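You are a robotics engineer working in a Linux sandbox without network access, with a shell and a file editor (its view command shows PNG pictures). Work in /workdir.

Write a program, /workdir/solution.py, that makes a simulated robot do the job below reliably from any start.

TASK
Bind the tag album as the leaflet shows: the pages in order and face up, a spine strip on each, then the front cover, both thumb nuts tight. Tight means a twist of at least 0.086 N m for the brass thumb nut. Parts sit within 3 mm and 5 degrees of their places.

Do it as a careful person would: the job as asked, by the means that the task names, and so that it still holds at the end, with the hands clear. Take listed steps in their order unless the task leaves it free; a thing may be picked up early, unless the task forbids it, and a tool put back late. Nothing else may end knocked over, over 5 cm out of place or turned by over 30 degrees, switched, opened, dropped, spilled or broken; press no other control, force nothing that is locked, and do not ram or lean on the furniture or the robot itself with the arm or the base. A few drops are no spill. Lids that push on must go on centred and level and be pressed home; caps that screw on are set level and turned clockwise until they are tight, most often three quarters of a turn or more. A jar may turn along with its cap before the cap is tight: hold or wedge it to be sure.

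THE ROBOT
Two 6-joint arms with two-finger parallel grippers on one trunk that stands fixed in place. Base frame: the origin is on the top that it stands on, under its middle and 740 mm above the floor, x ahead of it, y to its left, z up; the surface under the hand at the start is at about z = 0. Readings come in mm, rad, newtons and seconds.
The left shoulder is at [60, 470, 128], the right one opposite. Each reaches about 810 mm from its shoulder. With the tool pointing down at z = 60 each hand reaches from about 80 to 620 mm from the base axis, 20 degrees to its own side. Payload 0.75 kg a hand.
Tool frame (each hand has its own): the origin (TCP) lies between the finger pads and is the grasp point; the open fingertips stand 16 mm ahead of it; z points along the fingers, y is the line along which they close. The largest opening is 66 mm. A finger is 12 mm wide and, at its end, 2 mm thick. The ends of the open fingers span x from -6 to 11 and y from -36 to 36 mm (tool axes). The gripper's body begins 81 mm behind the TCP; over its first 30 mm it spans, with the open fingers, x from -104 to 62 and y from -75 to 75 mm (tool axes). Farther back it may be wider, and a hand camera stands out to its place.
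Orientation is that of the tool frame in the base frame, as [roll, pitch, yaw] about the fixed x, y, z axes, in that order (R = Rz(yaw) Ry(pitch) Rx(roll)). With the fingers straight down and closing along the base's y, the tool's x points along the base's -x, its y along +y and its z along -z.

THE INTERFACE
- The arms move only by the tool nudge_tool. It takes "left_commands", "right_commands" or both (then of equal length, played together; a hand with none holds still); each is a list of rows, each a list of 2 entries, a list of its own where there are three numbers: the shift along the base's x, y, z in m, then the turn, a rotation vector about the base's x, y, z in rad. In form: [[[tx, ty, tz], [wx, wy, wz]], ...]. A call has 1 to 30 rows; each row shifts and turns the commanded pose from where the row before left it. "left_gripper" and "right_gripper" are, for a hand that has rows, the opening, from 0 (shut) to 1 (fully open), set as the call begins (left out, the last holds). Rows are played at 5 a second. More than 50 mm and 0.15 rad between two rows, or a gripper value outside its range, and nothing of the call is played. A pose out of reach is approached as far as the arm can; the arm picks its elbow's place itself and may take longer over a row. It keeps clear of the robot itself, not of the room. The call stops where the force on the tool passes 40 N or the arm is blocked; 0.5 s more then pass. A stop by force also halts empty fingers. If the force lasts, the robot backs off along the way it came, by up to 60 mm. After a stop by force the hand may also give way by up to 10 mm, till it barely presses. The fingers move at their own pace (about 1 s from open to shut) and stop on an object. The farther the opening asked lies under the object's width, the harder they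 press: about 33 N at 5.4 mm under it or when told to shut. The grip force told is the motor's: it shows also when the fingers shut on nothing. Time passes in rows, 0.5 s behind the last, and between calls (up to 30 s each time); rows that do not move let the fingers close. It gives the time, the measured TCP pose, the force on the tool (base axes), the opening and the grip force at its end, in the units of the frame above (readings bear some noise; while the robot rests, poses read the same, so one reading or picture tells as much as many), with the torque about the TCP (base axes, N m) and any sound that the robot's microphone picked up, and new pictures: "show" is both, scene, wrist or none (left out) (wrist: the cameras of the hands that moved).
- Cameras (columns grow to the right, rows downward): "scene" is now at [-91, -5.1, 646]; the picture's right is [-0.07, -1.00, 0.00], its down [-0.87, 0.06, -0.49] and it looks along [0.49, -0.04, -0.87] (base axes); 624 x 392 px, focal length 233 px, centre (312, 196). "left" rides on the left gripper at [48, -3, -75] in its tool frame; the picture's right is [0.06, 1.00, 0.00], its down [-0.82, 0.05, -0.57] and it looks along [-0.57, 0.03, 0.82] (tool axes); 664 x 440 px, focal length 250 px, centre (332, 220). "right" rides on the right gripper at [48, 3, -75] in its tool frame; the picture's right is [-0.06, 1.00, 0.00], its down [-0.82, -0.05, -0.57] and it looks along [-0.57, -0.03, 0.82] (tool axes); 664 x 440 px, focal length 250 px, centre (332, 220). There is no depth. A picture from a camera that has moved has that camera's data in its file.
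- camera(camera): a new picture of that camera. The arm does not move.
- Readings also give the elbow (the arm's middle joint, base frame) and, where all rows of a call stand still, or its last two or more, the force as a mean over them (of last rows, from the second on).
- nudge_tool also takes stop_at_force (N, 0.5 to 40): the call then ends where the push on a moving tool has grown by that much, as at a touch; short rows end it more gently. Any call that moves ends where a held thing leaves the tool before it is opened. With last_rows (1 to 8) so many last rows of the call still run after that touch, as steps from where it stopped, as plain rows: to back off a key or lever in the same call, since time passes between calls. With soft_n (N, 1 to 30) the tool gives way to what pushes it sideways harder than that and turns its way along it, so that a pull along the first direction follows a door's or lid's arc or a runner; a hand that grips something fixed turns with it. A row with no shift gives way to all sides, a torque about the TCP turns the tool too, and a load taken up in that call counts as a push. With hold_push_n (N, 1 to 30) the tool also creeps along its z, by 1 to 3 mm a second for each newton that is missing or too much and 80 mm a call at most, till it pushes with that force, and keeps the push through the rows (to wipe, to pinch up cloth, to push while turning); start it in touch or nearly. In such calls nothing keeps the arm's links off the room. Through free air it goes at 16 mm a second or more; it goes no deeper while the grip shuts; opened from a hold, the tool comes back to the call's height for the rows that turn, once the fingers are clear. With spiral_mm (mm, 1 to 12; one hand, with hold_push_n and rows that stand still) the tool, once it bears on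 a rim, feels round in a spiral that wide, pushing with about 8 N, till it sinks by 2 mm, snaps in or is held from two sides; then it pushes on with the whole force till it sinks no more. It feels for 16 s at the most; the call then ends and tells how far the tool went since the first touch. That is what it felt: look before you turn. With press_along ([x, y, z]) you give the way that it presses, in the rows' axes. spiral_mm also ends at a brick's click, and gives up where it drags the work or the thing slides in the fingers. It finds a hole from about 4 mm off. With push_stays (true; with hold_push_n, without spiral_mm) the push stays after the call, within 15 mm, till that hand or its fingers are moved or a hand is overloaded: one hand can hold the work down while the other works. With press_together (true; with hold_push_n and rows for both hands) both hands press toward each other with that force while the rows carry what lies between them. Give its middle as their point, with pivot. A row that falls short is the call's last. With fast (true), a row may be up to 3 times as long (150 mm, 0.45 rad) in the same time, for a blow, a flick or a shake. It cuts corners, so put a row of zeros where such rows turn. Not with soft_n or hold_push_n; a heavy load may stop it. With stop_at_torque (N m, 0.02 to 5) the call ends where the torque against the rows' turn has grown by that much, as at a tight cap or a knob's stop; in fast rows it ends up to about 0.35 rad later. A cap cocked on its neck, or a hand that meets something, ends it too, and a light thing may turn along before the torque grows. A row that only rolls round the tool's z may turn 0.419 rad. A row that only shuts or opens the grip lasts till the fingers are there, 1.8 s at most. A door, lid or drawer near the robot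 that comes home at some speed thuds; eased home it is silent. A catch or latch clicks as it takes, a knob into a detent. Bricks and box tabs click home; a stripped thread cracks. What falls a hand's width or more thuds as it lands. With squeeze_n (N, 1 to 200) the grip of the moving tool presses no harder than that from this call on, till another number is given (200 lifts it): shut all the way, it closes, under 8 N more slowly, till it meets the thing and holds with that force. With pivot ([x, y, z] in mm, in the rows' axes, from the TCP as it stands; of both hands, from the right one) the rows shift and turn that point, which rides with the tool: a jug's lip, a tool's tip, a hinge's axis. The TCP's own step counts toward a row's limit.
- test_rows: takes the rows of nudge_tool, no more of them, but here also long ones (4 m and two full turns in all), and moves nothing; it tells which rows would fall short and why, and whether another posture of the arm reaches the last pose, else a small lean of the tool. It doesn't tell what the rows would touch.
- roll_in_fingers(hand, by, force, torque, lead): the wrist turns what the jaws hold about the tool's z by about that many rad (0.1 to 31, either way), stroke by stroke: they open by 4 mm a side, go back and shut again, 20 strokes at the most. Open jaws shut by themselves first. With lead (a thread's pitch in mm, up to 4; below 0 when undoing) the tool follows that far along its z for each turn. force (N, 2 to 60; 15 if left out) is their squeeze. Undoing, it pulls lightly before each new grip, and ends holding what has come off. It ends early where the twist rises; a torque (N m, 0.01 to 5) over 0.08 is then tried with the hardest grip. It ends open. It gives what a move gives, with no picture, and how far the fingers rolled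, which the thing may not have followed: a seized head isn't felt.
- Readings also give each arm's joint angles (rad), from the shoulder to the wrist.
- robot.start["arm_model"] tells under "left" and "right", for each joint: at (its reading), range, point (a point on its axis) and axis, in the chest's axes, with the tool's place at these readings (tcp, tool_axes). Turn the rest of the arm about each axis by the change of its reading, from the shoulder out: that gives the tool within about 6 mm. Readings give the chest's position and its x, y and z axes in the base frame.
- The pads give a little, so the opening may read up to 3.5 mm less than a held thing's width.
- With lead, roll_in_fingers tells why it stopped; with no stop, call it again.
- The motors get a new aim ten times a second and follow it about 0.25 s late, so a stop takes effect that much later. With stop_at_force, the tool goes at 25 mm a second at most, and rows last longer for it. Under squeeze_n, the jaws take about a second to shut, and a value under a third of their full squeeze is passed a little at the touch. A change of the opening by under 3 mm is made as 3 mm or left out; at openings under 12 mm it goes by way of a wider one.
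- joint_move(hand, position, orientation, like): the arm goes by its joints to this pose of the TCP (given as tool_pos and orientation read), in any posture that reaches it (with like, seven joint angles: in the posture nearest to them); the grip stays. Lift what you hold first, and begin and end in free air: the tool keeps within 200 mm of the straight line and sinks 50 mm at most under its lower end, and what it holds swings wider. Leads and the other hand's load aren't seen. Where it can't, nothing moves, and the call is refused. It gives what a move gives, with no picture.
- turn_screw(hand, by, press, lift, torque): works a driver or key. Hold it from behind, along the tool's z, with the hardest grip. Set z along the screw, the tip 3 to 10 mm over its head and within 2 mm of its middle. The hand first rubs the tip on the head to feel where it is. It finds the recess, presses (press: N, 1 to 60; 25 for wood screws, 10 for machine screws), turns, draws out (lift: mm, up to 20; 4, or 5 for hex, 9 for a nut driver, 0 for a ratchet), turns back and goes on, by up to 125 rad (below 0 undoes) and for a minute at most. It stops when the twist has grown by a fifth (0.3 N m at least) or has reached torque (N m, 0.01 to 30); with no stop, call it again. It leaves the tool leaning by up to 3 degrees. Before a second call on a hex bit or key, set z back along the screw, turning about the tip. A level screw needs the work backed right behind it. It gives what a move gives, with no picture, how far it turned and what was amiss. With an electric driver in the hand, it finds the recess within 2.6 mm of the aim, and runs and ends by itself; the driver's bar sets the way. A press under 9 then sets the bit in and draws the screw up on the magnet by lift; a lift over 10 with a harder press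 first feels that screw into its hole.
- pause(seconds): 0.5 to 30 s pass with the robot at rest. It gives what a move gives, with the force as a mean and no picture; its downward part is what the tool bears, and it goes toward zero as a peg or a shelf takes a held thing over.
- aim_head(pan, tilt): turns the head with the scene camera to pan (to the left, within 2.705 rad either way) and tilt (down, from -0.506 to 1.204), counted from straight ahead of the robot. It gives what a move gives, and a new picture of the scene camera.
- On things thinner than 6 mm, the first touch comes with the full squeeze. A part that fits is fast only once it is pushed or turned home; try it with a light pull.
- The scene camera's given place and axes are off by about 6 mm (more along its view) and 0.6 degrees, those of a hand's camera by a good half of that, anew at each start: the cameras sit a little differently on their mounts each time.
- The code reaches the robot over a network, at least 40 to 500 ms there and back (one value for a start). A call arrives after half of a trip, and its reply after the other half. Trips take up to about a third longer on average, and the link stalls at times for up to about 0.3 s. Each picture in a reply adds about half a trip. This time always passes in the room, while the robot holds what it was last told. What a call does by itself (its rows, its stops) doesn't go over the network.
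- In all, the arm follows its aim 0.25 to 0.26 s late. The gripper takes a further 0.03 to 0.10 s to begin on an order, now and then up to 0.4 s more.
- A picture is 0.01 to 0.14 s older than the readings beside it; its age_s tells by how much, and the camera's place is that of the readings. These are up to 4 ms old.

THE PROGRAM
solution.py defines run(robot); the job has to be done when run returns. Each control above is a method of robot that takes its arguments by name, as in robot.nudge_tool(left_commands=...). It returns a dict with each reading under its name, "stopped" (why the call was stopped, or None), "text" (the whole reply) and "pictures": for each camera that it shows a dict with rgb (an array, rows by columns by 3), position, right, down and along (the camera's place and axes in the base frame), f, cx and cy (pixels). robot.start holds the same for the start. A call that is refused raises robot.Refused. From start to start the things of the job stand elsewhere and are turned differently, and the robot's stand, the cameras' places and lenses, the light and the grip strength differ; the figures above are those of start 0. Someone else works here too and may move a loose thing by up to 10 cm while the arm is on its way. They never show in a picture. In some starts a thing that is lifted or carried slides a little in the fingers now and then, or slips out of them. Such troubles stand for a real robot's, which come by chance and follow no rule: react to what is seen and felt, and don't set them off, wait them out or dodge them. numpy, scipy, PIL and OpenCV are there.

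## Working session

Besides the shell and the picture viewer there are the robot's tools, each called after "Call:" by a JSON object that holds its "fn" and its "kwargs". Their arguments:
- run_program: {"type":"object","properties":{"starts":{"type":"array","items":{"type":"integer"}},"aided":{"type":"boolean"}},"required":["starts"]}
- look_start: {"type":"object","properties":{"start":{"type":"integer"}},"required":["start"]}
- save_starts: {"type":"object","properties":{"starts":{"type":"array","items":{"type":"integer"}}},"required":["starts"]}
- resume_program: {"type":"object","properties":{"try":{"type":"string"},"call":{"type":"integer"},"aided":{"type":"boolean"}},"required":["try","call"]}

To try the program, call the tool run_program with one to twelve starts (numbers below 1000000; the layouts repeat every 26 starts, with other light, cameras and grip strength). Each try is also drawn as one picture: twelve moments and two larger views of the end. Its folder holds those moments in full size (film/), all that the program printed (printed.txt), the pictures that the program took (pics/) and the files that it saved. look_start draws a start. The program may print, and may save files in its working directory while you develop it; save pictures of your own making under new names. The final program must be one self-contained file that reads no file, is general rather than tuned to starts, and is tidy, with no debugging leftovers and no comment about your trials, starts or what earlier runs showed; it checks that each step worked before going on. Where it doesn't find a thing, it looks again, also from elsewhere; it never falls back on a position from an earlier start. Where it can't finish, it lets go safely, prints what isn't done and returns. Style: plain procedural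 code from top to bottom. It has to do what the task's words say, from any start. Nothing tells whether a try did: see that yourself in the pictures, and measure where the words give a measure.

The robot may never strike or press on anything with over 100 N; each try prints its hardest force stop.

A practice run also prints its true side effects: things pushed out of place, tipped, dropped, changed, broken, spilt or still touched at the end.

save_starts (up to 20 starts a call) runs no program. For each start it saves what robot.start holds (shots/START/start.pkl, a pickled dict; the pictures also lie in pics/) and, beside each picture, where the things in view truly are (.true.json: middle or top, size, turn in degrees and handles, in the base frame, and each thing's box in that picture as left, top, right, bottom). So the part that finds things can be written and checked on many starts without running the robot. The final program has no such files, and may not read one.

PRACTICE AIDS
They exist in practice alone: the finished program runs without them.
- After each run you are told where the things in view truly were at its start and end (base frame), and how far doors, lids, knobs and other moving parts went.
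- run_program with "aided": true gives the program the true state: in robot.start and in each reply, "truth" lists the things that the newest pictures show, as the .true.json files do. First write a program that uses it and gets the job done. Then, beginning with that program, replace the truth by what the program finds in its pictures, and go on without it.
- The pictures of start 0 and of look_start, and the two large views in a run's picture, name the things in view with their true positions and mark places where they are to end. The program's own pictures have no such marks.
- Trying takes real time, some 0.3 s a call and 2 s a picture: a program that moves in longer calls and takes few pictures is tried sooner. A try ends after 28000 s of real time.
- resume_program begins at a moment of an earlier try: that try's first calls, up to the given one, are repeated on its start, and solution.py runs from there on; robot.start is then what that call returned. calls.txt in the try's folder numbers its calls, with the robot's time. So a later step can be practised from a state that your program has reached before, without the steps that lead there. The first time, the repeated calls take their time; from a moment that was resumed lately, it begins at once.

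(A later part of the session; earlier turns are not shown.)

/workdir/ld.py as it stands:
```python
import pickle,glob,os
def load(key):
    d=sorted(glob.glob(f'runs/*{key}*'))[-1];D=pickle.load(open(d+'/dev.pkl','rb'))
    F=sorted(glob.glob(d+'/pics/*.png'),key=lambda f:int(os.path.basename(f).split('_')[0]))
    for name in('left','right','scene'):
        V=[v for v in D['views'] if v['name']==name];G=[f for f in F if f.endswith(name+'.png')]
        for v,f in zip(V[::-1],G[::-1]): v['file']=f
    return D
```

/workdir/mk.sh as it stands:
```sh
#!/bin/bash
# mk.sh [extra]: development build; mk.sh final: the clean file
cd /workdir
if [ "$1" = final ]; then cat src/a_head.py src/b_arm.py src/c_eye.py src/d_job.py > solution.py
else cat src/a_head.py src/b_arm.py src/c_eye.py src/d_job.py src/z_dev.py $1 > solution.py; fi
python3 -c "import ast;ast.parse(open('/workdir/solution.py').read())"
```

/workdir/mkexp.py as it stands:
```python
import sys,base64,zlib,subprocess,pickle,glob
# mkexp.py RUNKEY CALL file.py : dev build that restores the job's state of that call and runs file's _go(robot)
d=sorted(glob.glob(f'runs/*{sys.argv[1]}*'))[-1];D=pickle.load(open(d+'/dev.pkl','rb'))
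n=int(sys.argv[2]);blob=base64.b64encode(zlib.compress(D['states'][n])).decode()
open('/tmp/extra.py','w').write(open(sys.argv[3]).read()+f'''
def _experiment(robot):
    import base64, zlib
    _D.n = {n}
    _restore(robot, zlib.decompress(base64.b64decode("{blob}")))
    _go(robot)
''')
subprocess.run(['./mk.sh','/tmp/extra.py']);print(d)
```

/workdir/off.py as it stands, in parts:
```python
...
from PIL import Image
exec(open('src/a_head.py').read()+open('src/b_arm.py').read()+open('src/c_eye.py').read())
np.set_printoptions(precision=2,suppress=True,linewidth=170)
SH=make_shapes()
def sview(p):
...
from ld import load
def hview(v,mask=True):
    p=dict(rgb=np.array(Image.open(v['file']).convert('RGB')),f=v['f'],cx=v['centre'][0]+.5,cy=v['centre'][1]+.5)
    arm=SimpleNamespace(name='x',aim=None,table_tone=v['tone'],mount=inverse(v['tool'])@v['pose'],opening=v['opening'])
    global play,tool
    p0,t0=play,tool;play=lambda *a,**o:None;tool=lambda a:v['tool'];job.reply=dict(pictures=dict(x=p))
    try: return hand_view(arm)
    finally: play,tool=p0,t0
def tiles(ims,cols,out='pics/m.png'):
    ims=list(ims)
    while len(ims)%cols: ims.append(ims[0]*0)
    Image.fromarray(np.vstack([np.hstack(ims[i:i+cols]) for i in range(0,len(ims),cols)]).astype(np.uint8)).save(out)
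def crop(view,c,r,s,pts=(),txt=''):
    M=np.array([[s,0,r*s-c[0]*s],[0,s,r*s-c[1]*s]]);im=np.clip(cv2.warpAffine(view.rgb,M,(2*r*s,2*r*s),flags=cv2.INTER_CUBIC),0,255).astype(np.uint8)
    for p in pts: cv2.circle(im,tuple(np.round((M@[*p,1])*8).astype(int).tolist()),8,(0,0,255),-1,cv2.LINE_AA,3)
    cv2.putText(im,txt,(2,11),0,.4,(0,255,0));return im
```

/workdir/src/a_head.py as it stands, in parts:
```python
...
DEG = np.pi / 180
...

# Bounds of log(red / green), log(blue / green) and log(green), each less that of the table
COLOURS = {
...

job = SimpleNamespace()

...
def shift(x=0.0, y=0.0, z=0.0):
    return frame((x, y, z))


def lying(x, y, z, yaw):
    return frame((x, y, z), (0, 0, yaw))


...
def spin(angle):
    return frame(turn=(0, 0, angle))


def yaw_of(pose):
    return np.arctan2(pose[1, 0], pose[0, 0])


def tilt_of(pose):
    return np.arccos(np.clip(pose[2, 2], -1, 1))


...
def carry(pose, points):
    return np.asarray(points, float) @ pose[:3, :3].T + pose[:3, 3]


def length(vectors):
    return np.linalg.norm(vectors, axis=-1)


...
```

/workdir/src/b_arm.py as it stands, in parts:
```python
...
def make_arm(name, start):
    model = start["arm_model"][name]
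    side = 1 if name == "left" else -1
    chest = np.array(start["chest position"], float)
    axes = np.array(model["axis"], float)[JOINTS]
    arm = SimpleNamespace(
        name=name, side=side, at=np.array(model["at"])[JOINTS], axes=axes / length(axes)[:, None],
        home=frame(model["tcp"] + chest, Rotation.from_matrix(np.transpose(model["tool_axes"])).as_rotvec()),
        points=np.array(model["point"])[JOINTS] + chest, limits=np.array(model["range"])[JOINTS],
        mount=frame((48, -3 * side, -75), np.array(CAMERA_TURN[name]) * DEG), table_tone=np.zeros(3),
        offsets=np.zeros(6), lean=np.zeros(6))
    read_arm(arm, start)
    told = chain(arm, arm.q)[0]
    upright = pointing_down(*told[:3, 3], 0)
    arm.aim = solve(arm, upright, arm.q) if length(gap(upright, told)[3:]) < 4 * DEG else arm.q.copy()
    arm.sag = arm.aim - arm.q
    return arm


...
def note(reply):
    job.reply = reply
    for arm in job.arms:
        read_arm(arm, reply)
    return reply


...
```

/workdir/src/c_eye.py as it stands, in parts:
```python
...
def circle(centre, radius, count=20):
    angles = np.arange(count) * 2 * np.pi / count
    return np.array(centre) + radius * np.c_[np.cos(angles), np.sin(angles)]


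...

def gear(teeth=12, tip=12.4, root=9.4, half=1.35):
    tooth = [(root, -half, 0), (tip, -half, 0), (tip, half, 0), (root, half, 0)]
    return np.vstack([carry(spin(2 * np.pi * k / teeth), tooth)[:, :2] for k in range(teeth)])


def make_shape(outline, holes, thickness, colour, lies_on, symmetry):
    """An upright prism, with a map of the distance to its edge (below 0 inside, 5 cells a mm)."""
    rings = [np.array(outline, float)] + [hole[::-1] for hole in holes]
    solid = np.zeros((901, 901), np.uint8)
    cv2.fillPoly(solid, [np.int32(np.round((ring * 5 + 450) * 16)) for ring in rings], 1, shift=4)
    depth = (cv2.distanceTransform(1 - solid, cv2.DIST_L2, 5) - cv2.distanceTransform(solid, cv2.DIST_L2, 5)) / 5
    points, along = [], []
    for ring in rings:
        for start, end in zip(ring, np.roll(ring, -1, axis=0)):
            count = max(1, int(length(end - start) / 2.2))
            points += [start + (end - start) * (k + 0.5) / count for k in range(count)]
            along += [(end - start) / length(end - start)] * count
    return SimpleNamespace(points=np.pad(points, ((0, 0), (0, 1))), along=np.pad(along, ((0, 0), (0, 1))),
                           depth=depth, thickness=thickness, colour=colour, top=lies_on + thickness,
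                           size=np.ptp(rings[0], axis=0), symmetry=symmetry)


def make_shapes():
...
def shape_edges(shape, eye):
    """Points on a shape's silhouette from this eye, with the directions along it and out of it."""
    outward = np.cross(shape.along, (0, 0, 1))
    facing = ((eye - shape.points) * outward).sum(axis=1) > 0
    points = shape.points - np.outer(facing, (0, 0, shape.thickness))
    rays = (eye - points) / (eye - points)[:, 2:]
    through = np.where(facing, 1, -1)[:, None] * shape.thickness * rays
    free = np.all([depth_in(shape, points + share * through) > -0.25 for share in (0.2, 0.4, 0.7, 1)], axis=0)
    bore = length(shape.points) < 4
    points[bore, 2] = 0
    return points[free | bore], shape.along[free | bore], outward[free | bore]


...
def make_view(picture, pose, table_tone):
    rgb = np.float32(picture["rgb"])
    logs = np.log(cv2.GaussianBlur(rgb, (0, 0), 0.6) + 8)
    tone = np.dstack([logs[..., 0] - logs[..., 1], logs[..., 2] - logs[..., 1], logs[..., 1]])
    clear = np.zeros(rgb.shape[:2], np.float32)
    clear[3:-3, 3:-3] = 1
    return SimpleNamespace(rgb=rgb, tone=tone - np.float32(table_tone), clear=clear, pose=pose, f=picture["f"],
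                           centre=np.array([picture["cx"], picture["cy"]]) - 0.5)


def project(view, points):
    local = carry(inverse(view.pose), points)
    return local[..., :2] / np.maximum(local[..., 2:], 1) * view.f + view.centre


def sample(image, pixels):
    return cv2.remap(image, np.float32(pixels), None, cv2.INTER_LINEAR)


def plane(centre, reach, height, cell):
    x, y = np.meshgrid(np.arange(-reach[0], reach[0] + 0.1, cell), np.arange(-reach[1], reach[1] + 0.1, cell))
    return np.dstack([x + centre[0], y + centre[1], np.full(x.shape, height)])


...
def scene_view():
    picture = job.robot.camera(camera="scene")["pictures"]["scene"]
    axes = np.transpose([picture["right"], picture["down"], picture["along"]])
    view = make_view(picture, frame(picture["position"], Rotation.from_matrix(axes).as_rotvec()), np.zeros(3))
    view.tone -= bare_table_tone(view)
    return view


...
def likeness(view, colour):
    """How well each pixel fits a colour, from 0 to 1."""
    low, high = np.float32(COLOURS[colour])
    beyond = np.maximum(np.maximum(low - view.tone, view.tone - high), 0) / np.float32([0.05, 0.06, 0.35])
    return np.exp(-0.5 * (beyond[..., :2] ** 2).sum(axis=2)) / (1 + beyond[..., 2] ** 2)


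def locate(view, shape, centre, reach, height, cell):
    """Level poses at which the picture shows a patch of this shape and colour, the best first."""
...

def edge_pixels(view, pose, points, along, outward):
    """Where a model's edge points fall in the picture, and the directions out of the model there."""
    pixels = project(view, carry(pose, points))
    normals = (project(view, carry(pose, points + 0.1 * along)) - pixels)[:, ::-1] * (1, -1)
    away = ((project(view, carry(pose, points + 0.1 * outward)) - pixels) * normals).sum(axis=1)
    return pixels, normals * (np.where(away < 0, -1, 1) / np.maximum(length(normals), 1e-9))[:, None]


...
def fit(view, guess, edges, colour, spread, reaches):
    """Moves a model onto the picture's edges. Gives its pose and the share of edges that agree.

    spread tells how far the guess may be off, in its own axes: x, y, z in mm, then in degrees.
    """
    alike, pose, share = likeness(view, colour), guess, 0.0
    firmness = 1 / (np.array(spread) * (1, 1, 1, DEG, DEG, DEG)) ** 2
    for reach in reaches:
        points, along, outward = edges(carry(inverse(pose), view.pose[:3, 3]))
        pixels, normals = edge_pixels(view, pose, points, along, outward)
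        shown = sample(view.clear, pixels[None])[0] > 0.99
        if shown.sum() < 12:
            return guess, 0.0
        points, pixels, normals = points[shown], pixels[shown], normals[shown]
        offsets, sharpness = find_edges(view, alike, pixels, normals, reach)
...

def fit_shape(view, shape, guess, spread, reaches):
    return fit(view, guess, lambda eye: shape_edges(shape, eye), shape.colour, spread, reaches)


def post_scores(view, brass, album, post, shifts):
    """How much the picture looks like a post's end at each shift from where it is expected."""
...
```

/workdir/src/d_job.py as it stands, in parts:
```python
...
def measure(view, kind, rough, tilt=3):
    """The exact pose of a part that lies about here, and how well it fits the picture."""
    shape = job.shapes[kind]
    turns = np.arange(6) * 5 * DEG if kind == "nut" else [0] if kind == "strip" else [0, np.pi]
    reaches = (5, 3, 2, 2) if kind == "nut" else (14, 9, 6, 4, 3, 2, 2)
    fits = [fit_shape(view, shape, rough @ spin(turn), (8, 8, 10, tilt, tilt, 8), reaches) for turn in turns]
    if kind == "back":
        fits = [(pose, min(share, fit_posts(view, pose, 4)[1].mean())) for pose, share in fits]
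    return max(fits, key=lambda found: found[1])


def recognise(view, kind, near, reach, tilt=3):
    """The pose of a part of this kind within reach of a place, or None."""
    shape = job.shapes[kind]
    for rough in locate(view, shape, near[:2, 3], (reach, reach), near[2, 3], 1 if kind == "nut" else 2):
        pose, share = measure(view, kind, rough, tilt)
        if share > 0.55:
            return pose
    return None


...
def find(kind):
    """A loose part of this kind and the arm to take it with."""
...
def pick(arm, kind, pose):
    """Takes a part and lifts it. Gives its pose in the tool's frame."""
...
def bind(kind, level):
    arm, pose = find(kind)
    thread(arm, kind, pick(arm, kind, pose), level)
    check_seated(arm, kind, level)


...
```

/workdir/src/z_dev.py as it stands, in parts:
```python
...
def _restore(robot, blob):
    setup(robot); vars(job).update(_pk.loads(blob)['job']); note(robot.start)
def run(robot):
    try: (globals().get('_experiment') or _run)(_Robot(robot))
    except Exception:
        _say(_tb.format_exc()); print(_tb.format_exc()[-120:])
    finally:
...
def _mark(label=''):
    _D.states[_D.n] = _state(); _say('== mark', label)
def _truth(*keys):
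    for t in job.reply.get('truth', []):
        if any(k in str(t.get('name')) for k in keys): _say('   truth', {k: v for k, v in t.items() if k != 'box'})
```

```bash
cd /workdir && python3 - <<'EOF'
s=open('src/a_head.py').read()
a=s.index('# Bounds of log(red');b=s.index('job = SimpleNamespace()')
s=s[:a]+'''# Bounds of log(red / green), log(blue / green), their sum and log(green), each less that of the table
COLOURS = {
    "teal": ((-1.2, -0.16, -9, -0.9), (-0.25, 0.14, 9, 0.4)),
    "cream": ((-0.1, -0.14, -9, 0.6), (0.03, 0.16, 9, 2.0)),
    "red": ((0.42, -0.25, -9, -1.4), (1.3, 0.08, 9, 0.1)),
    "blue": ((-0.7, 0.22, -9, -1.2), (-0.17, 0.7, 9, 0.2)),
    "brown": ((0.18, -0.33, 0.03, -1.8), (0.42, -0.02, 9, -0.6)),
    "black": ((-0.15, -0.08, -9, -3.0), (0.1, 0.3, 9, -1.1)),
    "brass": ((-0.05, -3.0, -9, -1.0), (0.6, -0.55, 9, 1.0)),
}

'''+s[b:]
s=s.replace('table_tone=np.zeros(3)','table_tone=np.zeros(4)')
open('src/a_head.py','w').write(s)
s=open('src/b_arm.py').read().replace('table_tone=np.zeros(3)','table_tone=np.zeros(4)');open('src/b_arm.py','w').write(s)
s=open('src/c_eye.py').read()
s=s.replace('''    logs = np.log(cv2.GaussianBlur(rgb, (0, 0), 0.6) + 8)
    tone = np.dstack([logs[..., 0] - logs[..., 1], logs[..., 2] - logs[..., 1], logs[..., 1]])
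''','''    red, green, blue = cv2.split(np.log(cv2.GaussianBlur(rgb, (0, 0), 0.6) + 8))
    tone = np.dstack([red - green, blue - green, red + blue - 2 * green, green])
''')
s=s.replace("as_rotvec()), np.zeros(3))","as_rotvec()), np.zeros(4))")
s=s.replace('''np.float32([0.05, 0.06, 0.35])
    return np.exp(-0.5 * (beyond[..., :2] ** 2).sum(axis=2)) / (1 + beyond[..., 2] ** 2)''','''np.float32([0.05, 0.06, 0.05, 0.35])
    return np.exp(-0.5 * (beyond[..., :3] ** 2).sum(axis=2)) / (1 + beyond[..., 3] ** 2)''')
open('src/c_eye.py','w').write(s)
s=open('off.py').read().replace('np.zeros(3)','np.zeros(4)').replace("table_tone=v['tone']","table_tone=t4(v['tone'])").replace("def hview","def t4(t): return t if len(t)==4 else np.array([t[0],t[1],t[0]+t[1],t[2]])\ndef hview").replace("+open('src/c_eye.py').read())","+open('src/c_eye.py').read()+open('src/d_job.py').read())").replace("SH=make_shapes()","SH=job.shapes=make_shapes()")
open('off.py','w').write(s)
s=open('src/z_dev.py').read().replace("note(robot.start)\n","note(robot.start)\n    for a in job.arms:\n        t = a.table_tone\n        if len(t) == 3: a.table_tone = np.array([t[0], t[1], t[0] + t[1], t[2]])\n");open('src/z_dev.py','w').write(s)
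s=open('src/d_job.py').read()
s=s.replace('''    reaches = (5, 3, 2, 2) if kind == "nut" else (14, 9, 6, 4, 3, 2, 2)
    fits = [fit_shape(view, shape, rough @ spin(turn), (8, 8, 10, tilt, tilt, 8), reaches) for turn in turns]
''','''    reaches = (5, 3, 2, 2) if kind == "nut" else (14, 9, 6, 4, 3, 2, 2)
    fits = [fit_shape(view, shape, rough @ spin(turn), (8, 8, 10, tilt, tilt, 8), reaches) for turn in turns]
    if kind != "nut":
        fits += [fit_shape(view, shape, rough @ spin(turn) @ shift(x), (8, 8, 2, 1, 1, 8), reaches[2:])
                 for turn in turns for x in (-6, 0, 6)]
''')
open('src/d_job.py','w').write(s)
EOF
cat > /tmp/a.py <<'EOF'
exec(open('off.py').read())
import time
D=load('015_');V={v['n']:v for v in D['views']}
for n in (414,417,420):
    v=hview(V[n]);t=time.time()
    for r in locate(v,SH['cover'],(390,-288),(130,130),17,2)[:2]:
        p,s=measure(v,'cover',r);print(n,r[:3,3],p[:3,3],yaw_of(p)/DEG,tilt_of(p)/DEG,s)
    for r in locate(v,SH['nut'],(300,-288),(130,130),19,1)[:3]:
        p,s=measure(v,'nut',r);print(n,'nut',r[:3,3],p[:3,3],yaw_of(p)/DEG,tilt_of(p)/DEG,s)
    print(time.time()-t)
EOF
python3 /tmp/a.py; python3 t1.py | tail -12
```

```text
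414 [ 390. -290.   17.] [ 389.99 -287.42   16.91] -88.77371295076296 0.8430936020777898 0.927461139896373
414 nut [ 302. -322.   19.] [ 301.78 -322.02   21.9 ] 1.3331906281710644 2.1692058923877737 0.84
414 nut [ 381. -303.   19.] [ 381.16 -303.43   16.77] 35.920724671667365 1.781825071168924 0.5102040816326531
414 nut [ 385. -275.   19.] [ 384.31 -270.56   10.4 ] 36.95242426849454 5.123074181012448 0.39215686274509803
0.7424914836883545
417 [ 390. -288.   17.] [ 390.3  -285.65   16.93] -88.816611813009 0.6178676447564553 0.865979381443299
417 [ 520. -270.   17.] [ 524.25 -275.3    18.92] 139.28710508524642 0.5821661097939662 0.23809523809523808
417 nut [ 302. -255.   19.] [ 301.9  -254.61   23.22] 31.353027613814724 2.476324402625748 0.84
417 nut [ 382. -301.   19.] [ 383.12 -301.53   17.92] 35.22638959356712 1.6388383203440322 0.4
417 nut [ 381. -272.   19.] [ 381.23 -272.07   17.42] 20.42091836315953 0.7115908553558155 0.6326530612244898
0.9081270694732666
420 [ 390. -290.   17.] [ 390.07 -287.18   16.99] -88.86659765358038 0.8701455205467855 0.8860103626943006
420 nut [ 303. -322.   19.] [ 302.98 -322.1    23.01] 31.130818521226235 3.953297232222991 0.8775510204081632
420 nut [ 385. -308.   19.] [ 385.06 -309.9    26.6 ] 47.83158518773969 0.8596855883973377 0.2653061224489796
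0.5662729740142822
14 teal (1):3        cream(1):3xx      red p(1):3        blue (1):3x       cover(1):x3       strip(4):3433xx   back(1):2x       nut(2):23xxxx   0.9
15 teal (1):1        cream(1):2        red p(1):2        blue (1):1xx      cover(1):x1       strip(4):0110xx   back(1):1x       nut(2):11xxxx   1.0
16 teal (1):3        cream(1):3xx      red p(1):3        blue (1):2x       cover(1):x5       strip(4):4565xx   back(1):3x       nut(2):34xxxx   1.1
17 teal (1):5        cream(1):5        red p(1):5        blue (1):5xx      cover(1):x5       strip(4):545xxx   back(1):4x       nut(2):44xxxx   1.0
18 teal (1):2        cream(1):2        red p(1):2        blue (1):3xx      cover(1):x1       strip(4):3333xx   back(1):3x       nut(2):43xxxx   0.9
19 teal (1):2        cream(1):3x       red p(1):2        blue (1):2xx      cover(1):x4       strip(4):323xxx   back(1):2x       nut(2):22xxxx   1.0
20 teal (1):2        cream(1):4xxx     red p(1):2        blue (1):2xx      cover(1):x0       strip(4):0112xx   back(1):1x       nut(2):11xxxx   1.0
21 teal (1):4        cream(1):2xxxxx   red p(1):7        blue (1):3x       cover(1):x5x      strip(4):5666xx   back(1):4xx      nut(2):55xxxx   1.0
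22 teal (1):2        cream(1):2x       red p(1):2        blue (1):1xx      cover(1):x3       strip(4):1211xx   back(1):2x       nut(2):11xxxx   1.1
23 teal (1):3        cream(1):3xx      red p(1):4        blue (1):3xx      cover(1):x3       strip(4):3333xx   back(1):2x       nut(2):22xxxx   1.1
24 teal (1):2        cream(1):4x       red p(1):3        blue (1):2xx      cover(1):x1       strip(4):1111xx   back(1):1x       nut(2):11xxxx   1.2
25 teal (1):1        cream(1):2        red p(1):1        blue (1):1xx      cover(1):x4       strip(4):3545xx   back(1):1x       nut(2):33xx     1.0
```

```bash
cd /workdir && sed -i 's/        if share > 0.55:/        if share > 0.68:/' src/d_job.py && cat > src/e1.py <<'EOF'
def _go(robot):
    bind("cover", 8)
    _mark('plates done')
    arm, pose = find("nut")
    _truth('nut')
    _mark('nut found')
    pose[2, 3] = 19
    held = pick(arm, "nut", pose)
    job.held = held
    _truth('nut')
    _mark('nut held')
EOF
python3 mkexp.py 015_ 409 src/e1.py; sed -n '1,2p;$p' runs/015_start3/calls.txt
```

```text
runs/015_start3
1 1.2 s aim_head
2 7.9 s nudge_tool
429 693.6 s nudge_tool
```

Call:
{"fn": "resume_program", "kwargs": {"try": "015_start3", "call": 409, "aided": true}}

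```text
start 3: the program ran to its end; ended at 734 s after 53 calls; force stops 0; side effects: stencilled tee is still touched; picture: runs/016_start3/film.png
truly, at the start (base frame, mm): album back with two posts middle [347.0, -69.0, 23.0], turned 34.0 degrees; black spine strip middle [281.0, -448.0, 16.0], turned -90.0 degrees; teal tag page middle [388.0, 90.0, 17.0], turned -90.0 degrees; black spine strip middle [323.0, -448.0, 16.0], turned -90.0 degrees; cream tag page middle [302.0, 250.0, 17.0], turned -90.0 degrees; black spine strip middle [365.0, -448.0, 16.0], turned -90.0 degrees; red tag page middle [388.0, 250.0, 17.0], turned -90.0 degrees; black spine strip middle [407.0, -448.0, 16.0], turned -90.0 degrees; blue tag page middle [302.0, 90.0, 17.0], turned -90.0 degrees; album front cover middle [386.0, -288.0, 16.0], turned -90.0 degrees; brass thumb nut middle [295.0, -256.0, 13.0], turned -90.0 degrees; brass thumb nut middle [296.0, -320.0, 13.0], turned -90.0 degrees; tag page board middle [345.0, 170.0, 7.0], turned -90.0 degrees; tag album leaflet middle [602.0, -108.0, 133.0], turned -99.0 degrees; album parts board middle [344.0, -368.0, 7.0], turned -90.0 degrees
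truly, at the end (base frame, mm): album back with two posts middle [149.0, -6.0, 23.0], turned -91.0 degrees; teal tag page middle [149.0, -6.0, 12.0], turned -90.0 degrees; cream tag page middle [149.0, -6.0, 18.0], turned -90.0 degrees; red tag page middle [149.0, -6.0, 24.0], turned -90.0 degrees; blue tag page middle [149.0, -6.0, 30.0], turned -91.0 degrees; album front cover middle [149.0, -7.0, 35.0], turned -91.0 degrees; brass thumb nut middle [295.0, -256.0, 13.0], turned -90.0 degrees; brass thumb nut middle [296.0, -320.0, 13.0], turned -90.0 degrees; rumpled yellow t-shirt middle [291.0, 474.0, 27.0], its own corners (two of the hem, then the upper outer ends) [[227.0, 492.0, 2.0], [256.0, 403.0, 2.0], [286.0, 378.0, 1.0], [246.0, 556.0, 1.0]], the middle of its top edge [389.0, 453.0, 2.0], 20% lying open; album parts board middle [344.0, -368.0, 7.0], turned -90.0 degrees; napkin middle [300.0, -653.0, 20.0], its own corners [[291.0, -565.0, 1.0], [278.0, -635.0, 6.0], [290.0, -757.0, 1.0], [381.0, -593.0, 1.0]], 24% lying open; tag page board middle [345.0, 170.0, 7.0], turned -90.0 degrees; red ribbon reel middle [625.0, -550.0, 12.0], turned -90.0 degrees; pad of kraft card middle [645.0, 470.0, 9.0], turned -83.0 degrees
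cover: off by [ 0.1  0.  -0.6] mm, [-0.7  0.6 -0.1] degrees, fit 0.91
py", line 686, in find
    raise Trouble(f"the {kind} is not to be seen")
<run_path>.Trouble: the nut is not to be seen
```

```bash
cd /workdir && cut -c1-170 runs/016_start3/dev.txt | grep -v "^ " | head -60; python3 -c "
from ld import load
D=load('016_');print([(v['n'],v['name']) for v in D['views']])"
```

```text
[409] == bind [cover 8]
[412] survey cover [(371, -284)]
[414]   measure cover [(390.0 -287.1 17.0 | 0.57 0.18 -88.84) 0.93]
[416]   measure cover [(390.3 -287.2 17.1 | 1.16 -0.06 -88.79) 0.89]
[423]   descend True z 28.4 [ 0.39  0.29 -0.47] [-0.05 -0.02  0.11] F [1.2, 0.4, 1.6]
[426]   fit brown 0.94 [-0.02 -0.04  0.31] [ 0.42  0.34 -0.  ]
[426]   held cover (2.7 0.1 10.2 | -179.46 -0.18 -0.00) opening 53.1 grip 16.0
[430]   descend True z 70.1 [ 1.33  0.33 -0.12] [ 0.3  -0.14  0.08] F [0.2, -2.0, 0.6]
[431]   fit brown 0.95 [0.37 0.02 0.22] [ 0.21  0.04 -0.03]
[431]   held cover (3.1 0.0 9.9 | -179.25 -0.22 0.03) opening 53.1 grip 15.9
[431]   posts [1.54 1.66] [-0.14 -0.4   1.5 ] -0.20
[439]   descend True z 54.9 [-0.33  0.28  0.14] [-0.02 -0.15 -0.18] F [-0.6, 1.5, 1.9]
[440]   fit brown 0.93 [-0.59 -0.07 -0.22] [ 0.05 -0.17  0.04]
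[440]   held cover (2.5 0.1 10.1 | -179.20 -0.05 -0.01) opening 53.1 grip 15.8
[443]   descend True z 50.5 [-0.21 -0.46  2.06] [-0.14 -0.07 -0.19] F [-0.4, 1.9, 1.6]
[447]   posts [1.36 1.58] [0.09 0.27 0.  ] 0.04
[447]   fit brown 0.91 [ 0.11  0.02 -0.62] [-0.73  0.62 -0.06]
[447] == mark plates done
[449] survey nut [(281, -251), (281, -314), (284, 358), (200, 529), (224, 550), (224, 400)]
[451]   measure nut [(299.7 -256.1 8.6 | -2.21 0.19 15.91) 0.43]
[453]   measure nut [(301.2 -323.2 11.9 | -0.15 2.43 26.58) 0.35]
[456]   measure nut [(233.6 405.4 25.5 | -1.08 1.44 7.65) 0.23]
[456]   measure nut [(365.3 436.8 17.4 | 0.92 0.34 27.44) 0.22]
[456]   measure nut [(286.3 377.4 16.5 | -0.31 0.34 48.97) 0.57]
[456]   measure nut [(341.2 424.5 17.3 | 1.27 -0.83 27.45) 0.29]
[456]   measure nut [(257.2 398.6 19.5 | -0.09 -0.91 27.86) 0.33]
[456]   measure nut [(291.5 420.8 20.9 | 0.31 1.88 55.60) 0.30]
[458]   measure nut [(207.0 464.3 25.6 | -1.64 2.15 27.44) 0.54]
[458]   measure nut [(228.8 557.6 27.9 | 0.64 0.33 50.24) 0.29]
[458]   measure nut [(326.7 402.3 26.0 | 0.29 0.95 8.80) 0.48]
[458]   measure nut [(256.6 537.1 15.9 | 1.95 1.27 32.80) 0.46]
[458]   measure nut [(300.8 432.4 17.0 | -0.07 0.21 14.32) 0.35]
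[458]   measure nut [(246.9 397.1 14.9 | -1.74 0.96 16.79) 0.39]
[460]   measure nut [(310.4 560.3 13.2 | -0.30 0.11 32.34) 0.32]
[460]   measure nut [(284.3 563.6 17.0 | 1.35 1.76 28.74) 0.35]
[460]   measure nut [(209.1 458.3 23.9 | 0.49 -1.17 36.72) 0.50]
[460]   measure nut [(268.8 506.2 21.4 | 1.25 -0.53 29.75) 0.36]
[460]   measure nut [(222.0 559.8 16.2 | -1.75 1.41 32.23) 0.49]
[460]   measure nut [(244.5 567.3 18.9 | 0.99 0.75 11.69) 0.56]
[462]   measure nut [(217.8 452.5 19.1 | 0.90 2.35 40.22) 0.31]
[462]   measure nut [(330.0 415.7 29.9 | -0.77 0.89 5.97) 0.40]
[462]   measure nut [(286.8 371.6 13.5 | -0.38 -0.62 51.90) 0.51]
[462]   measure nut [(330.1 475.2 18.6 | -0.07 -0.13 20.00) 0.06]
[462]   measure nut [(247.8 455.7 20.0 | -0.91 1.57 8.97) 0.12]
[462]   measure nut [(243.4 412.5 25.1 | 1.10 0.14 7.11) 0.27]
[462] find TROUBLE the nut is not to be seen
[462] Traceback (most recent call last):
<run_path>.Trouble: the nut is not to be seen

[(412, 'scene'), (414, 'right'), (416, 'right'), (426, 'right'), (431, 'right'), (440, 'right'), (447, 'right'), (449, 'scene'), (451, 'right'), (453, 'right'), (456, 'left'), (458, 'left'), (460, 'left'), (462, 'left')]
```

View /workdir/runs/016_start3/film.png

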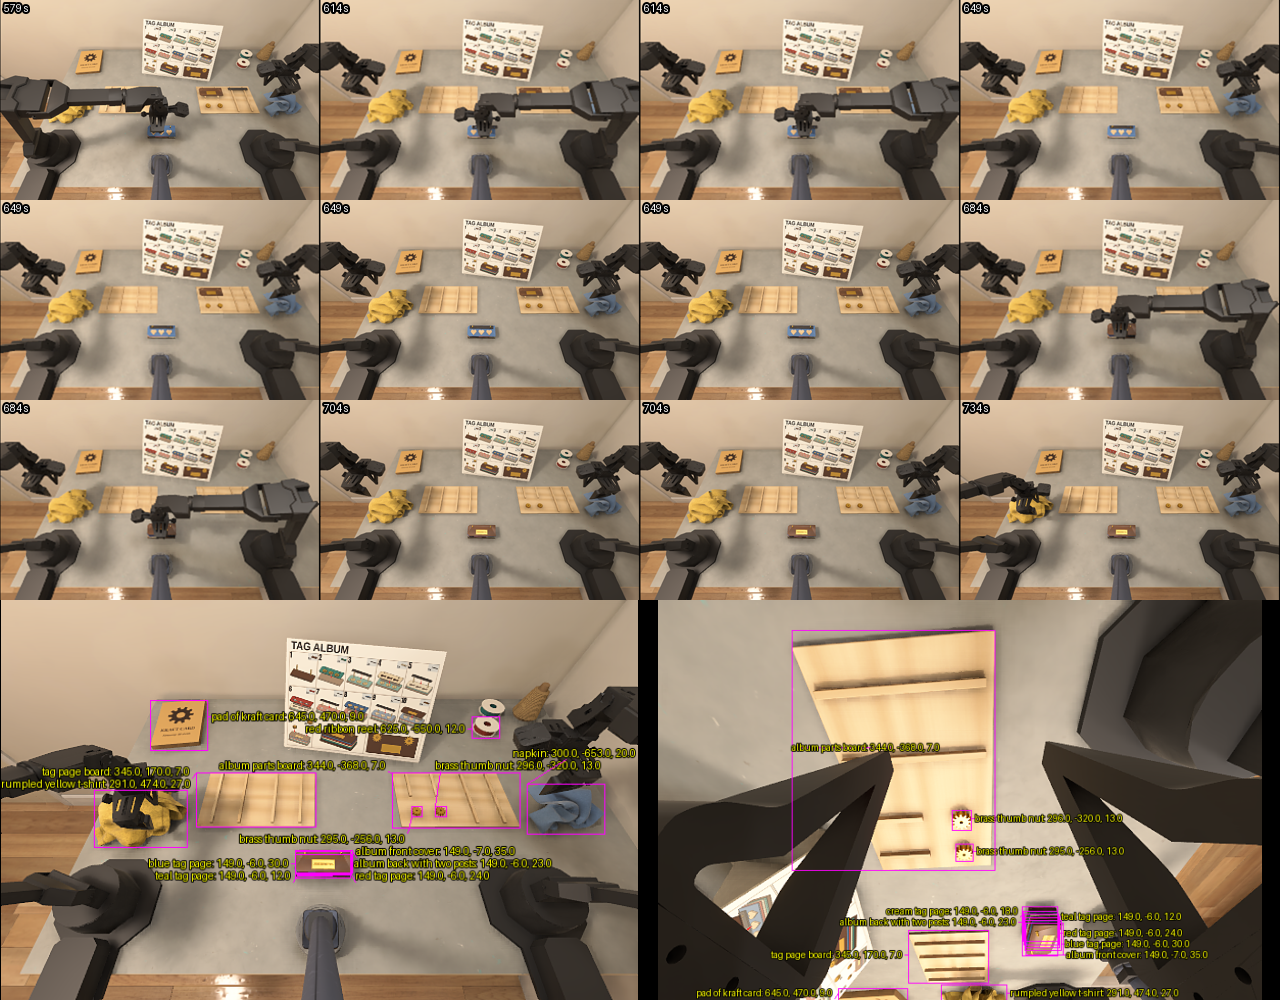

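```bash
cd /workdir && cat > /tmp/a.py <<'EOF'
exec(open('off.py').read())
ims=[]
for key,ns in (('016_',(451,453)),('015_',(414,420))):
  D=load(key);V={v['n']:v for v in D['views']}
  for n in ns:
    v=hview(V[n])
    for c in ((301,-255,19),(302,-322,19)):
        p=project(v,np.array(c,float))
        if sample(v.clear,p[None,None])[0,0]>.5: ims.append(crop(v,p,50,4,txt=str(n)))
tiles(ims,3)
EOF
python3 /tmp/a.py
```

```text
(no output)
```

View /workdir/pics/m.png

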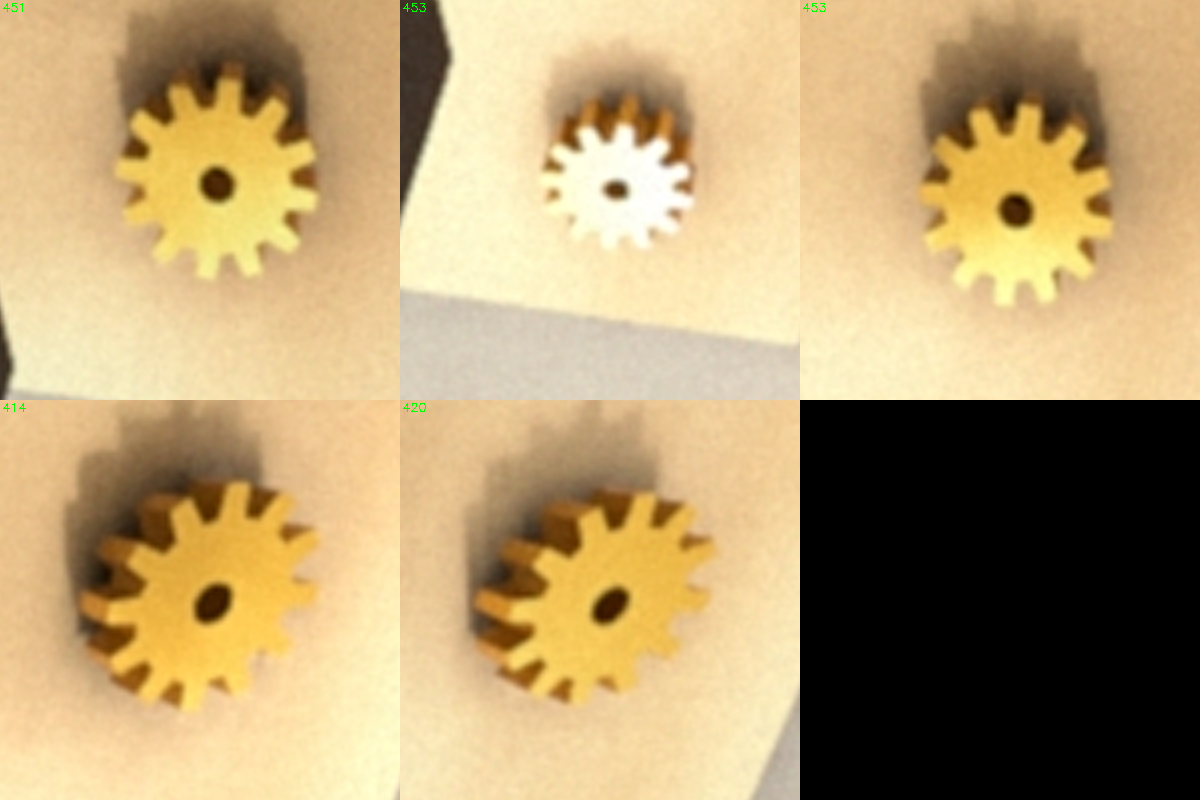

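```bash
cd /workdir && cat > /tmp/a.py <<'EOF'
exec(open('off.py').read())
ims=[]
for key,ns in (('016_',(451,453)),('015_',(414,417,420))):
  D=load(key);V={v['n']:v for v in D['views']}
  for n in ns:
    v=hview(V[n])
    for c in ((301,-255,19),(302,-322,19)):
        p=project(v,np.array(c,float))
        if sample(v.clear,p[None,None])[0,0]<.5: continue
        g=plane(c,(6,6),19,.1);im=cv2.GaussianBlur(sample(v.tone[...,3],project(v,g)),(0,0),10);at=np.unravel_index(im.argmin(),im.shape);c2=g[at]
        print(n,c2)
        g=plane(c2,(15,15),19,.075);im=np.ascontiguousarray(sample(v.rgb,project(v,g)).astype(np.uint8))
        r=sample(v.tone[...,3],project(v,np.pad(circle(c2[:2],11,96),((0,0),(0,1)),constant_values=19))[None])[0]
        ph=np.angle((r*np.exp(12j*np.arange(96)*2*np.pi/96)).sum())/12
        pts=carry(spin(ph),np.pad(gear(),((0,0),(0,1))))[:,:2]
        cv2.polylines(im,[np.int32((pts+15)/.075*8)],True,(0,0,255),1,cv2.LINE_AA,3);cv2.circle(im,(200,200),30,(0,0,255))
        ims.append(im)
tiles(ims,3)
EOF
python3 /tmp/a.py
```

```text
451 [ 299.2 -257.5   19. ]
453 [ 298.6 -257.7   19. ]
453 [ 299.7 -321.3   19. ]
414 [ 300.3 -321.5   19. ]
417 [ 299.2 -255.3   19. ]
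420 [ 300.4 -321.2   19. ]
```

View /workdir/pics/m.png

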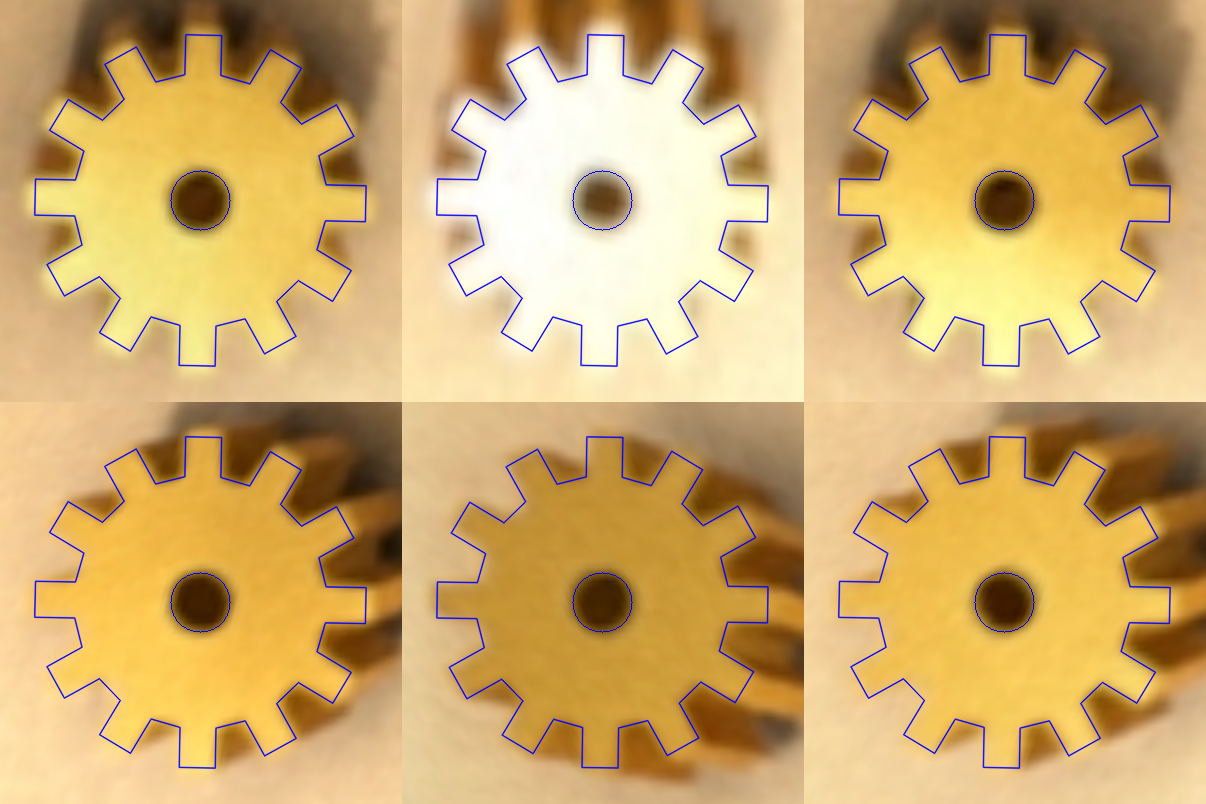

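```bash
cd /workdir && python3 - <<'EOF'
s=open('src/c_eye.py').read()
s=s.replace('def gear(teeth=12, tip=12.4, root=9.4, half=1.35):','def gear(teeth=12, tip=12.55, root=9.5, half=1.4):')
s=s.replace('''            count = max(1, int(length(end - start) / 2.2))''','''            count = max(1, int(length(end - start) / (1.3 if colour == "brass" else 2.2)))''')
s=s.replace('''    bore = length(shape.points) < 4
    points[bore, 2] = 0
    return points[free | bore], shape.along[free | bore], outward[free | bore]
''','''    return points[free], shape.along[free], outward[free]
''')
s=s.replace('''    alike, pose, share = likeness(view, colour), guess, 0.0
''','''    alike, pose, share = likeness(view, colour) if colour else view.clear * 0, guess, 0.0
''')
s=s.replace('''def fit_shape(view, shape, guess, spread, reaches):
''','''def fit_shape(view, shape, guess, spread, reaches):
    if shape.colour == "brass":  # it glares, so only the rim of its top face is to be trusted
        rim = shape.points, shape.along, np.cross(shape.along, (0, 0, 1))
        return fit(view, guess, lambda eye: rim, None, spread, reaches)
''')
s=s.replace('''def edge_pixels(''','''def locate_bores(view, near, reach):
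    """Poses in the plane of near at which the picture shows a dark spot in an evenly bright disc."""
    grid = plane((0, 0), (reach + 9, reach + 9), 0, 0.5)
    pixels = project(view, carry(near, grid))
    light, clear = sample(view.tone[..., 3], pixels), sample(view.clear, pixels)
    radius = length(plane((0, 0), (7, 7), 0, 0.5))
    bore, disc = np.float32(radius < 1.6), np.uint8((radius > 3.8) & (radius < 7))
    depth = cv2.erode(light + 9 * (1 - clear), disc) - cv2.filter2D(light, -1, bore / bore.sum())
    depth *= (cv2.erode(clear, np.uint8(radius < 4)) > 0.99) & (length(grid) < reach)
    found = []
    while depth.max() > 0.25 and len(found) < 6:
        at = grid[np.unravel_index(depth.argmax(), depth.shape)]
        found.append(near @ shift(*at))
        depth[length(grid - at) < 12] = 0
    return found


def edge_pixels(''')
open('src/c_eye.py','w').write(s)
EOF
cat > /tmp/a.py <<'EOF'
exec(open('off.py').read())
import time
for key in ('016_','015_'):
  D=load(key)
  for d in D['views']:
    if d['name']=='scene':continue
    v=hview(d);t=time.time();near=lying(*d['tool'][:2,3],19,0)
    out=[]
    for r in locate_bores(v,near,130):
        p,s=max([fit_shape(v,SH['nut'],r@spin(a*DEG),(1,1,8,3,3,8),(3,2,2,2)) for a in (0,10,20)],key=lambda f:f[1]);out.append('%s t%.1f %.2f'%(p[:3,3].round(1),tilt_of(p)/DEG,s))
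    print(d['n'],out,'%.2f'%(time.time()-t))
EOF
python3 /tmp/a.py
```

```text
414 ['[ 405.8 -246.4   19.6] t1.0 0.32', '[ 300.9 -321.5   20.2] t0.4 0.94', '[ 407.3 -329.8   18.2] t1.0 0.28', '[ 419.8 -329.1   18.4] t1.0 0.40'] 0.20
416 ['[ 301.1 -321.5   19.6] t0.1 0.92', '[ 406.7 -246.4   19.8] t0.4 0.30', '[ 407.8 -329.9   19.7] t0.6 0.31', '[ 420.5 -330.7   21.3] t0.7 0.32'] 0.15
426 ['[ 301.7 -321.4   20.6] t0.5 0.91'] 0.08
431 ['[174.1  46.6  19.1] t2.2 0.39', '[154.1  66.2  18.8] t0.6 0.39'] 0.10
440 [] 0.05
447 [] 0.05
451 ['[ 299.  -258.4   21.9] t0.6 0.99'] 0.08
453 ['[ 299.7 -321.9   21.9] t0.7 0.97', '[ 298.5 -258.7   20.3] t1.9 1.00'] 0.11
456 ['[306.  378.4  16.4] t1.9 0.47', '[245.2 395.1  20.4] t0.4 0.32'] 0.11
458 [] 0.05
460 ['[236.  438.8  18.5] t0.5 0.44'] 0.07
462 [] 0.05
369 ['[ 410.9 -488.9   19.6] t0.4 0.38'] 0.09
371 ['[ 406.6 -331.5   19.3] t2.9 0.39', '[ 412.6 -489.7   24.8] t0.4 0.38', '[ 421.1 -422.7   17.2] t0.5 0.32'] 0.13
382 [] 0.05
388 [] 0.05
403 [] 0.05
409 ['[172.   43.7  19.4] t2.2 0.38'] 0.08
414 ['[ 301.2 -321.8   20.6] t0.7 0.96', '[ 405.4 -246.4   19.4] t1.6 0.31', '[ 406.8 -330.2   20.9] t1.6 0.34', '[ 419.4 -329.3   19.9] t2.2 0.37'] 0.17
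417 ['[ 299.7 -255.2   19.7] t0.7 0.94', '[ 407.3 -326.1   19.5] t1.7 0.25', '[ 405.5 -242.2   21.6] t0.4 0.29'] 0.13
420 ['[ 301.2 -321.5   20.1] t0.8 0.96', '[ 406.5 -246.5   19.5] t0.8 0.36', '[ 407.4 -330.2   20.6] t1.3 0.30', '[ 419.5 -329.7   20. ] t0.6 0.35'] 0.16
```

```bash
cd /workdir && cat > /tmp/a.py <<'EOF'
import json,numpy as np,collections
R=collections.defaultdict(list)
for s in range(26):
    seen={}
    for c in('scene','left','right'):
        tr=json.load(open(f'shots/{s}/pics/000_{c}.true.json'));tr=tr if isinstance(tr,list) else tr['things']
        for t in tr:
            if 'centre' in t: seen[(t['name'],tuple(t['centre']))]=t
    for t in seen.values(): R[t['name']].append(t['centre']+t.get('size',[0,0,0])+[t.get('foot_top_z',[0,0])[1]])
for k,v in R.items():
    v=np.array(v);print(k[:26].ljust(26),len(v),'x',v[:,0].min(),v[:,0].max(),'y',v[:,1].min(),v[:,1].max(),'size',v[:,3:6].max(0),'top',v[:,6].max())
EOF
python3 /tmp/a.py
```

```text
album back with two posts  26 x 268.0 374.0 y -141.0 147.0 size [130.  54.  45.] top 45.0
black spine strip          104 x 231.0 411.0 y -450.0 -231.0 size [112.  16.   3.] top 17.0
teal tag page              26 x 338.0 391.0 y 73.0 294.0 size [130.  54.   6.] top 20.0
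cream tag page             26 x 252.0 325.0 y 246.0 460.0 size [130.  54.   6.] top 20.0
red tag page               26 x 338.0 410.0 y 231.0 453.0 size [130.  54.   6.] top 20.0
blue tag page              26 x 252.0 305.0 y 88.0 300.0 size [130.  54.   6.] top 20.0
album front cover          26 x 324.0 406.0 y -290.0 -78.0 size [130.  54.   4.] top 18.0
brass thumb nut            52 x 231.0 319.0 y -322.0 -60.0 size [25. 25. 13.] top 19.0
album parts board          26 x 289.0 356.0 y -370.0 -155.0 size [310. 180.  14.] top 14.0
tag page board             25 x 295.0 356.0 y 159.0 377.0 size [310. 180.  14.] top 14.0
tag album leaflet          25 x 535.0 628.0 y -175.0 165.0 size [420. 193. 265.] top 265.0
napkin                     15 x 300.0 300.0 y -653.0 -453.0 size [0. 0. 0.] top 0.0
rumpled yellow t-shirt     3 x 290.0 290.0 y 474.0 674.0 size [0. 0. 0.] top 0.0
pad of kraft card          1 x 645.0 645.0 y 470.0 470.0 size [148. 210.  18.] top 18.0
red ribbon reel            3 x 575.0 625.0 y -500.0 -350.0 size [76. 76. 24.] top 24.0
```

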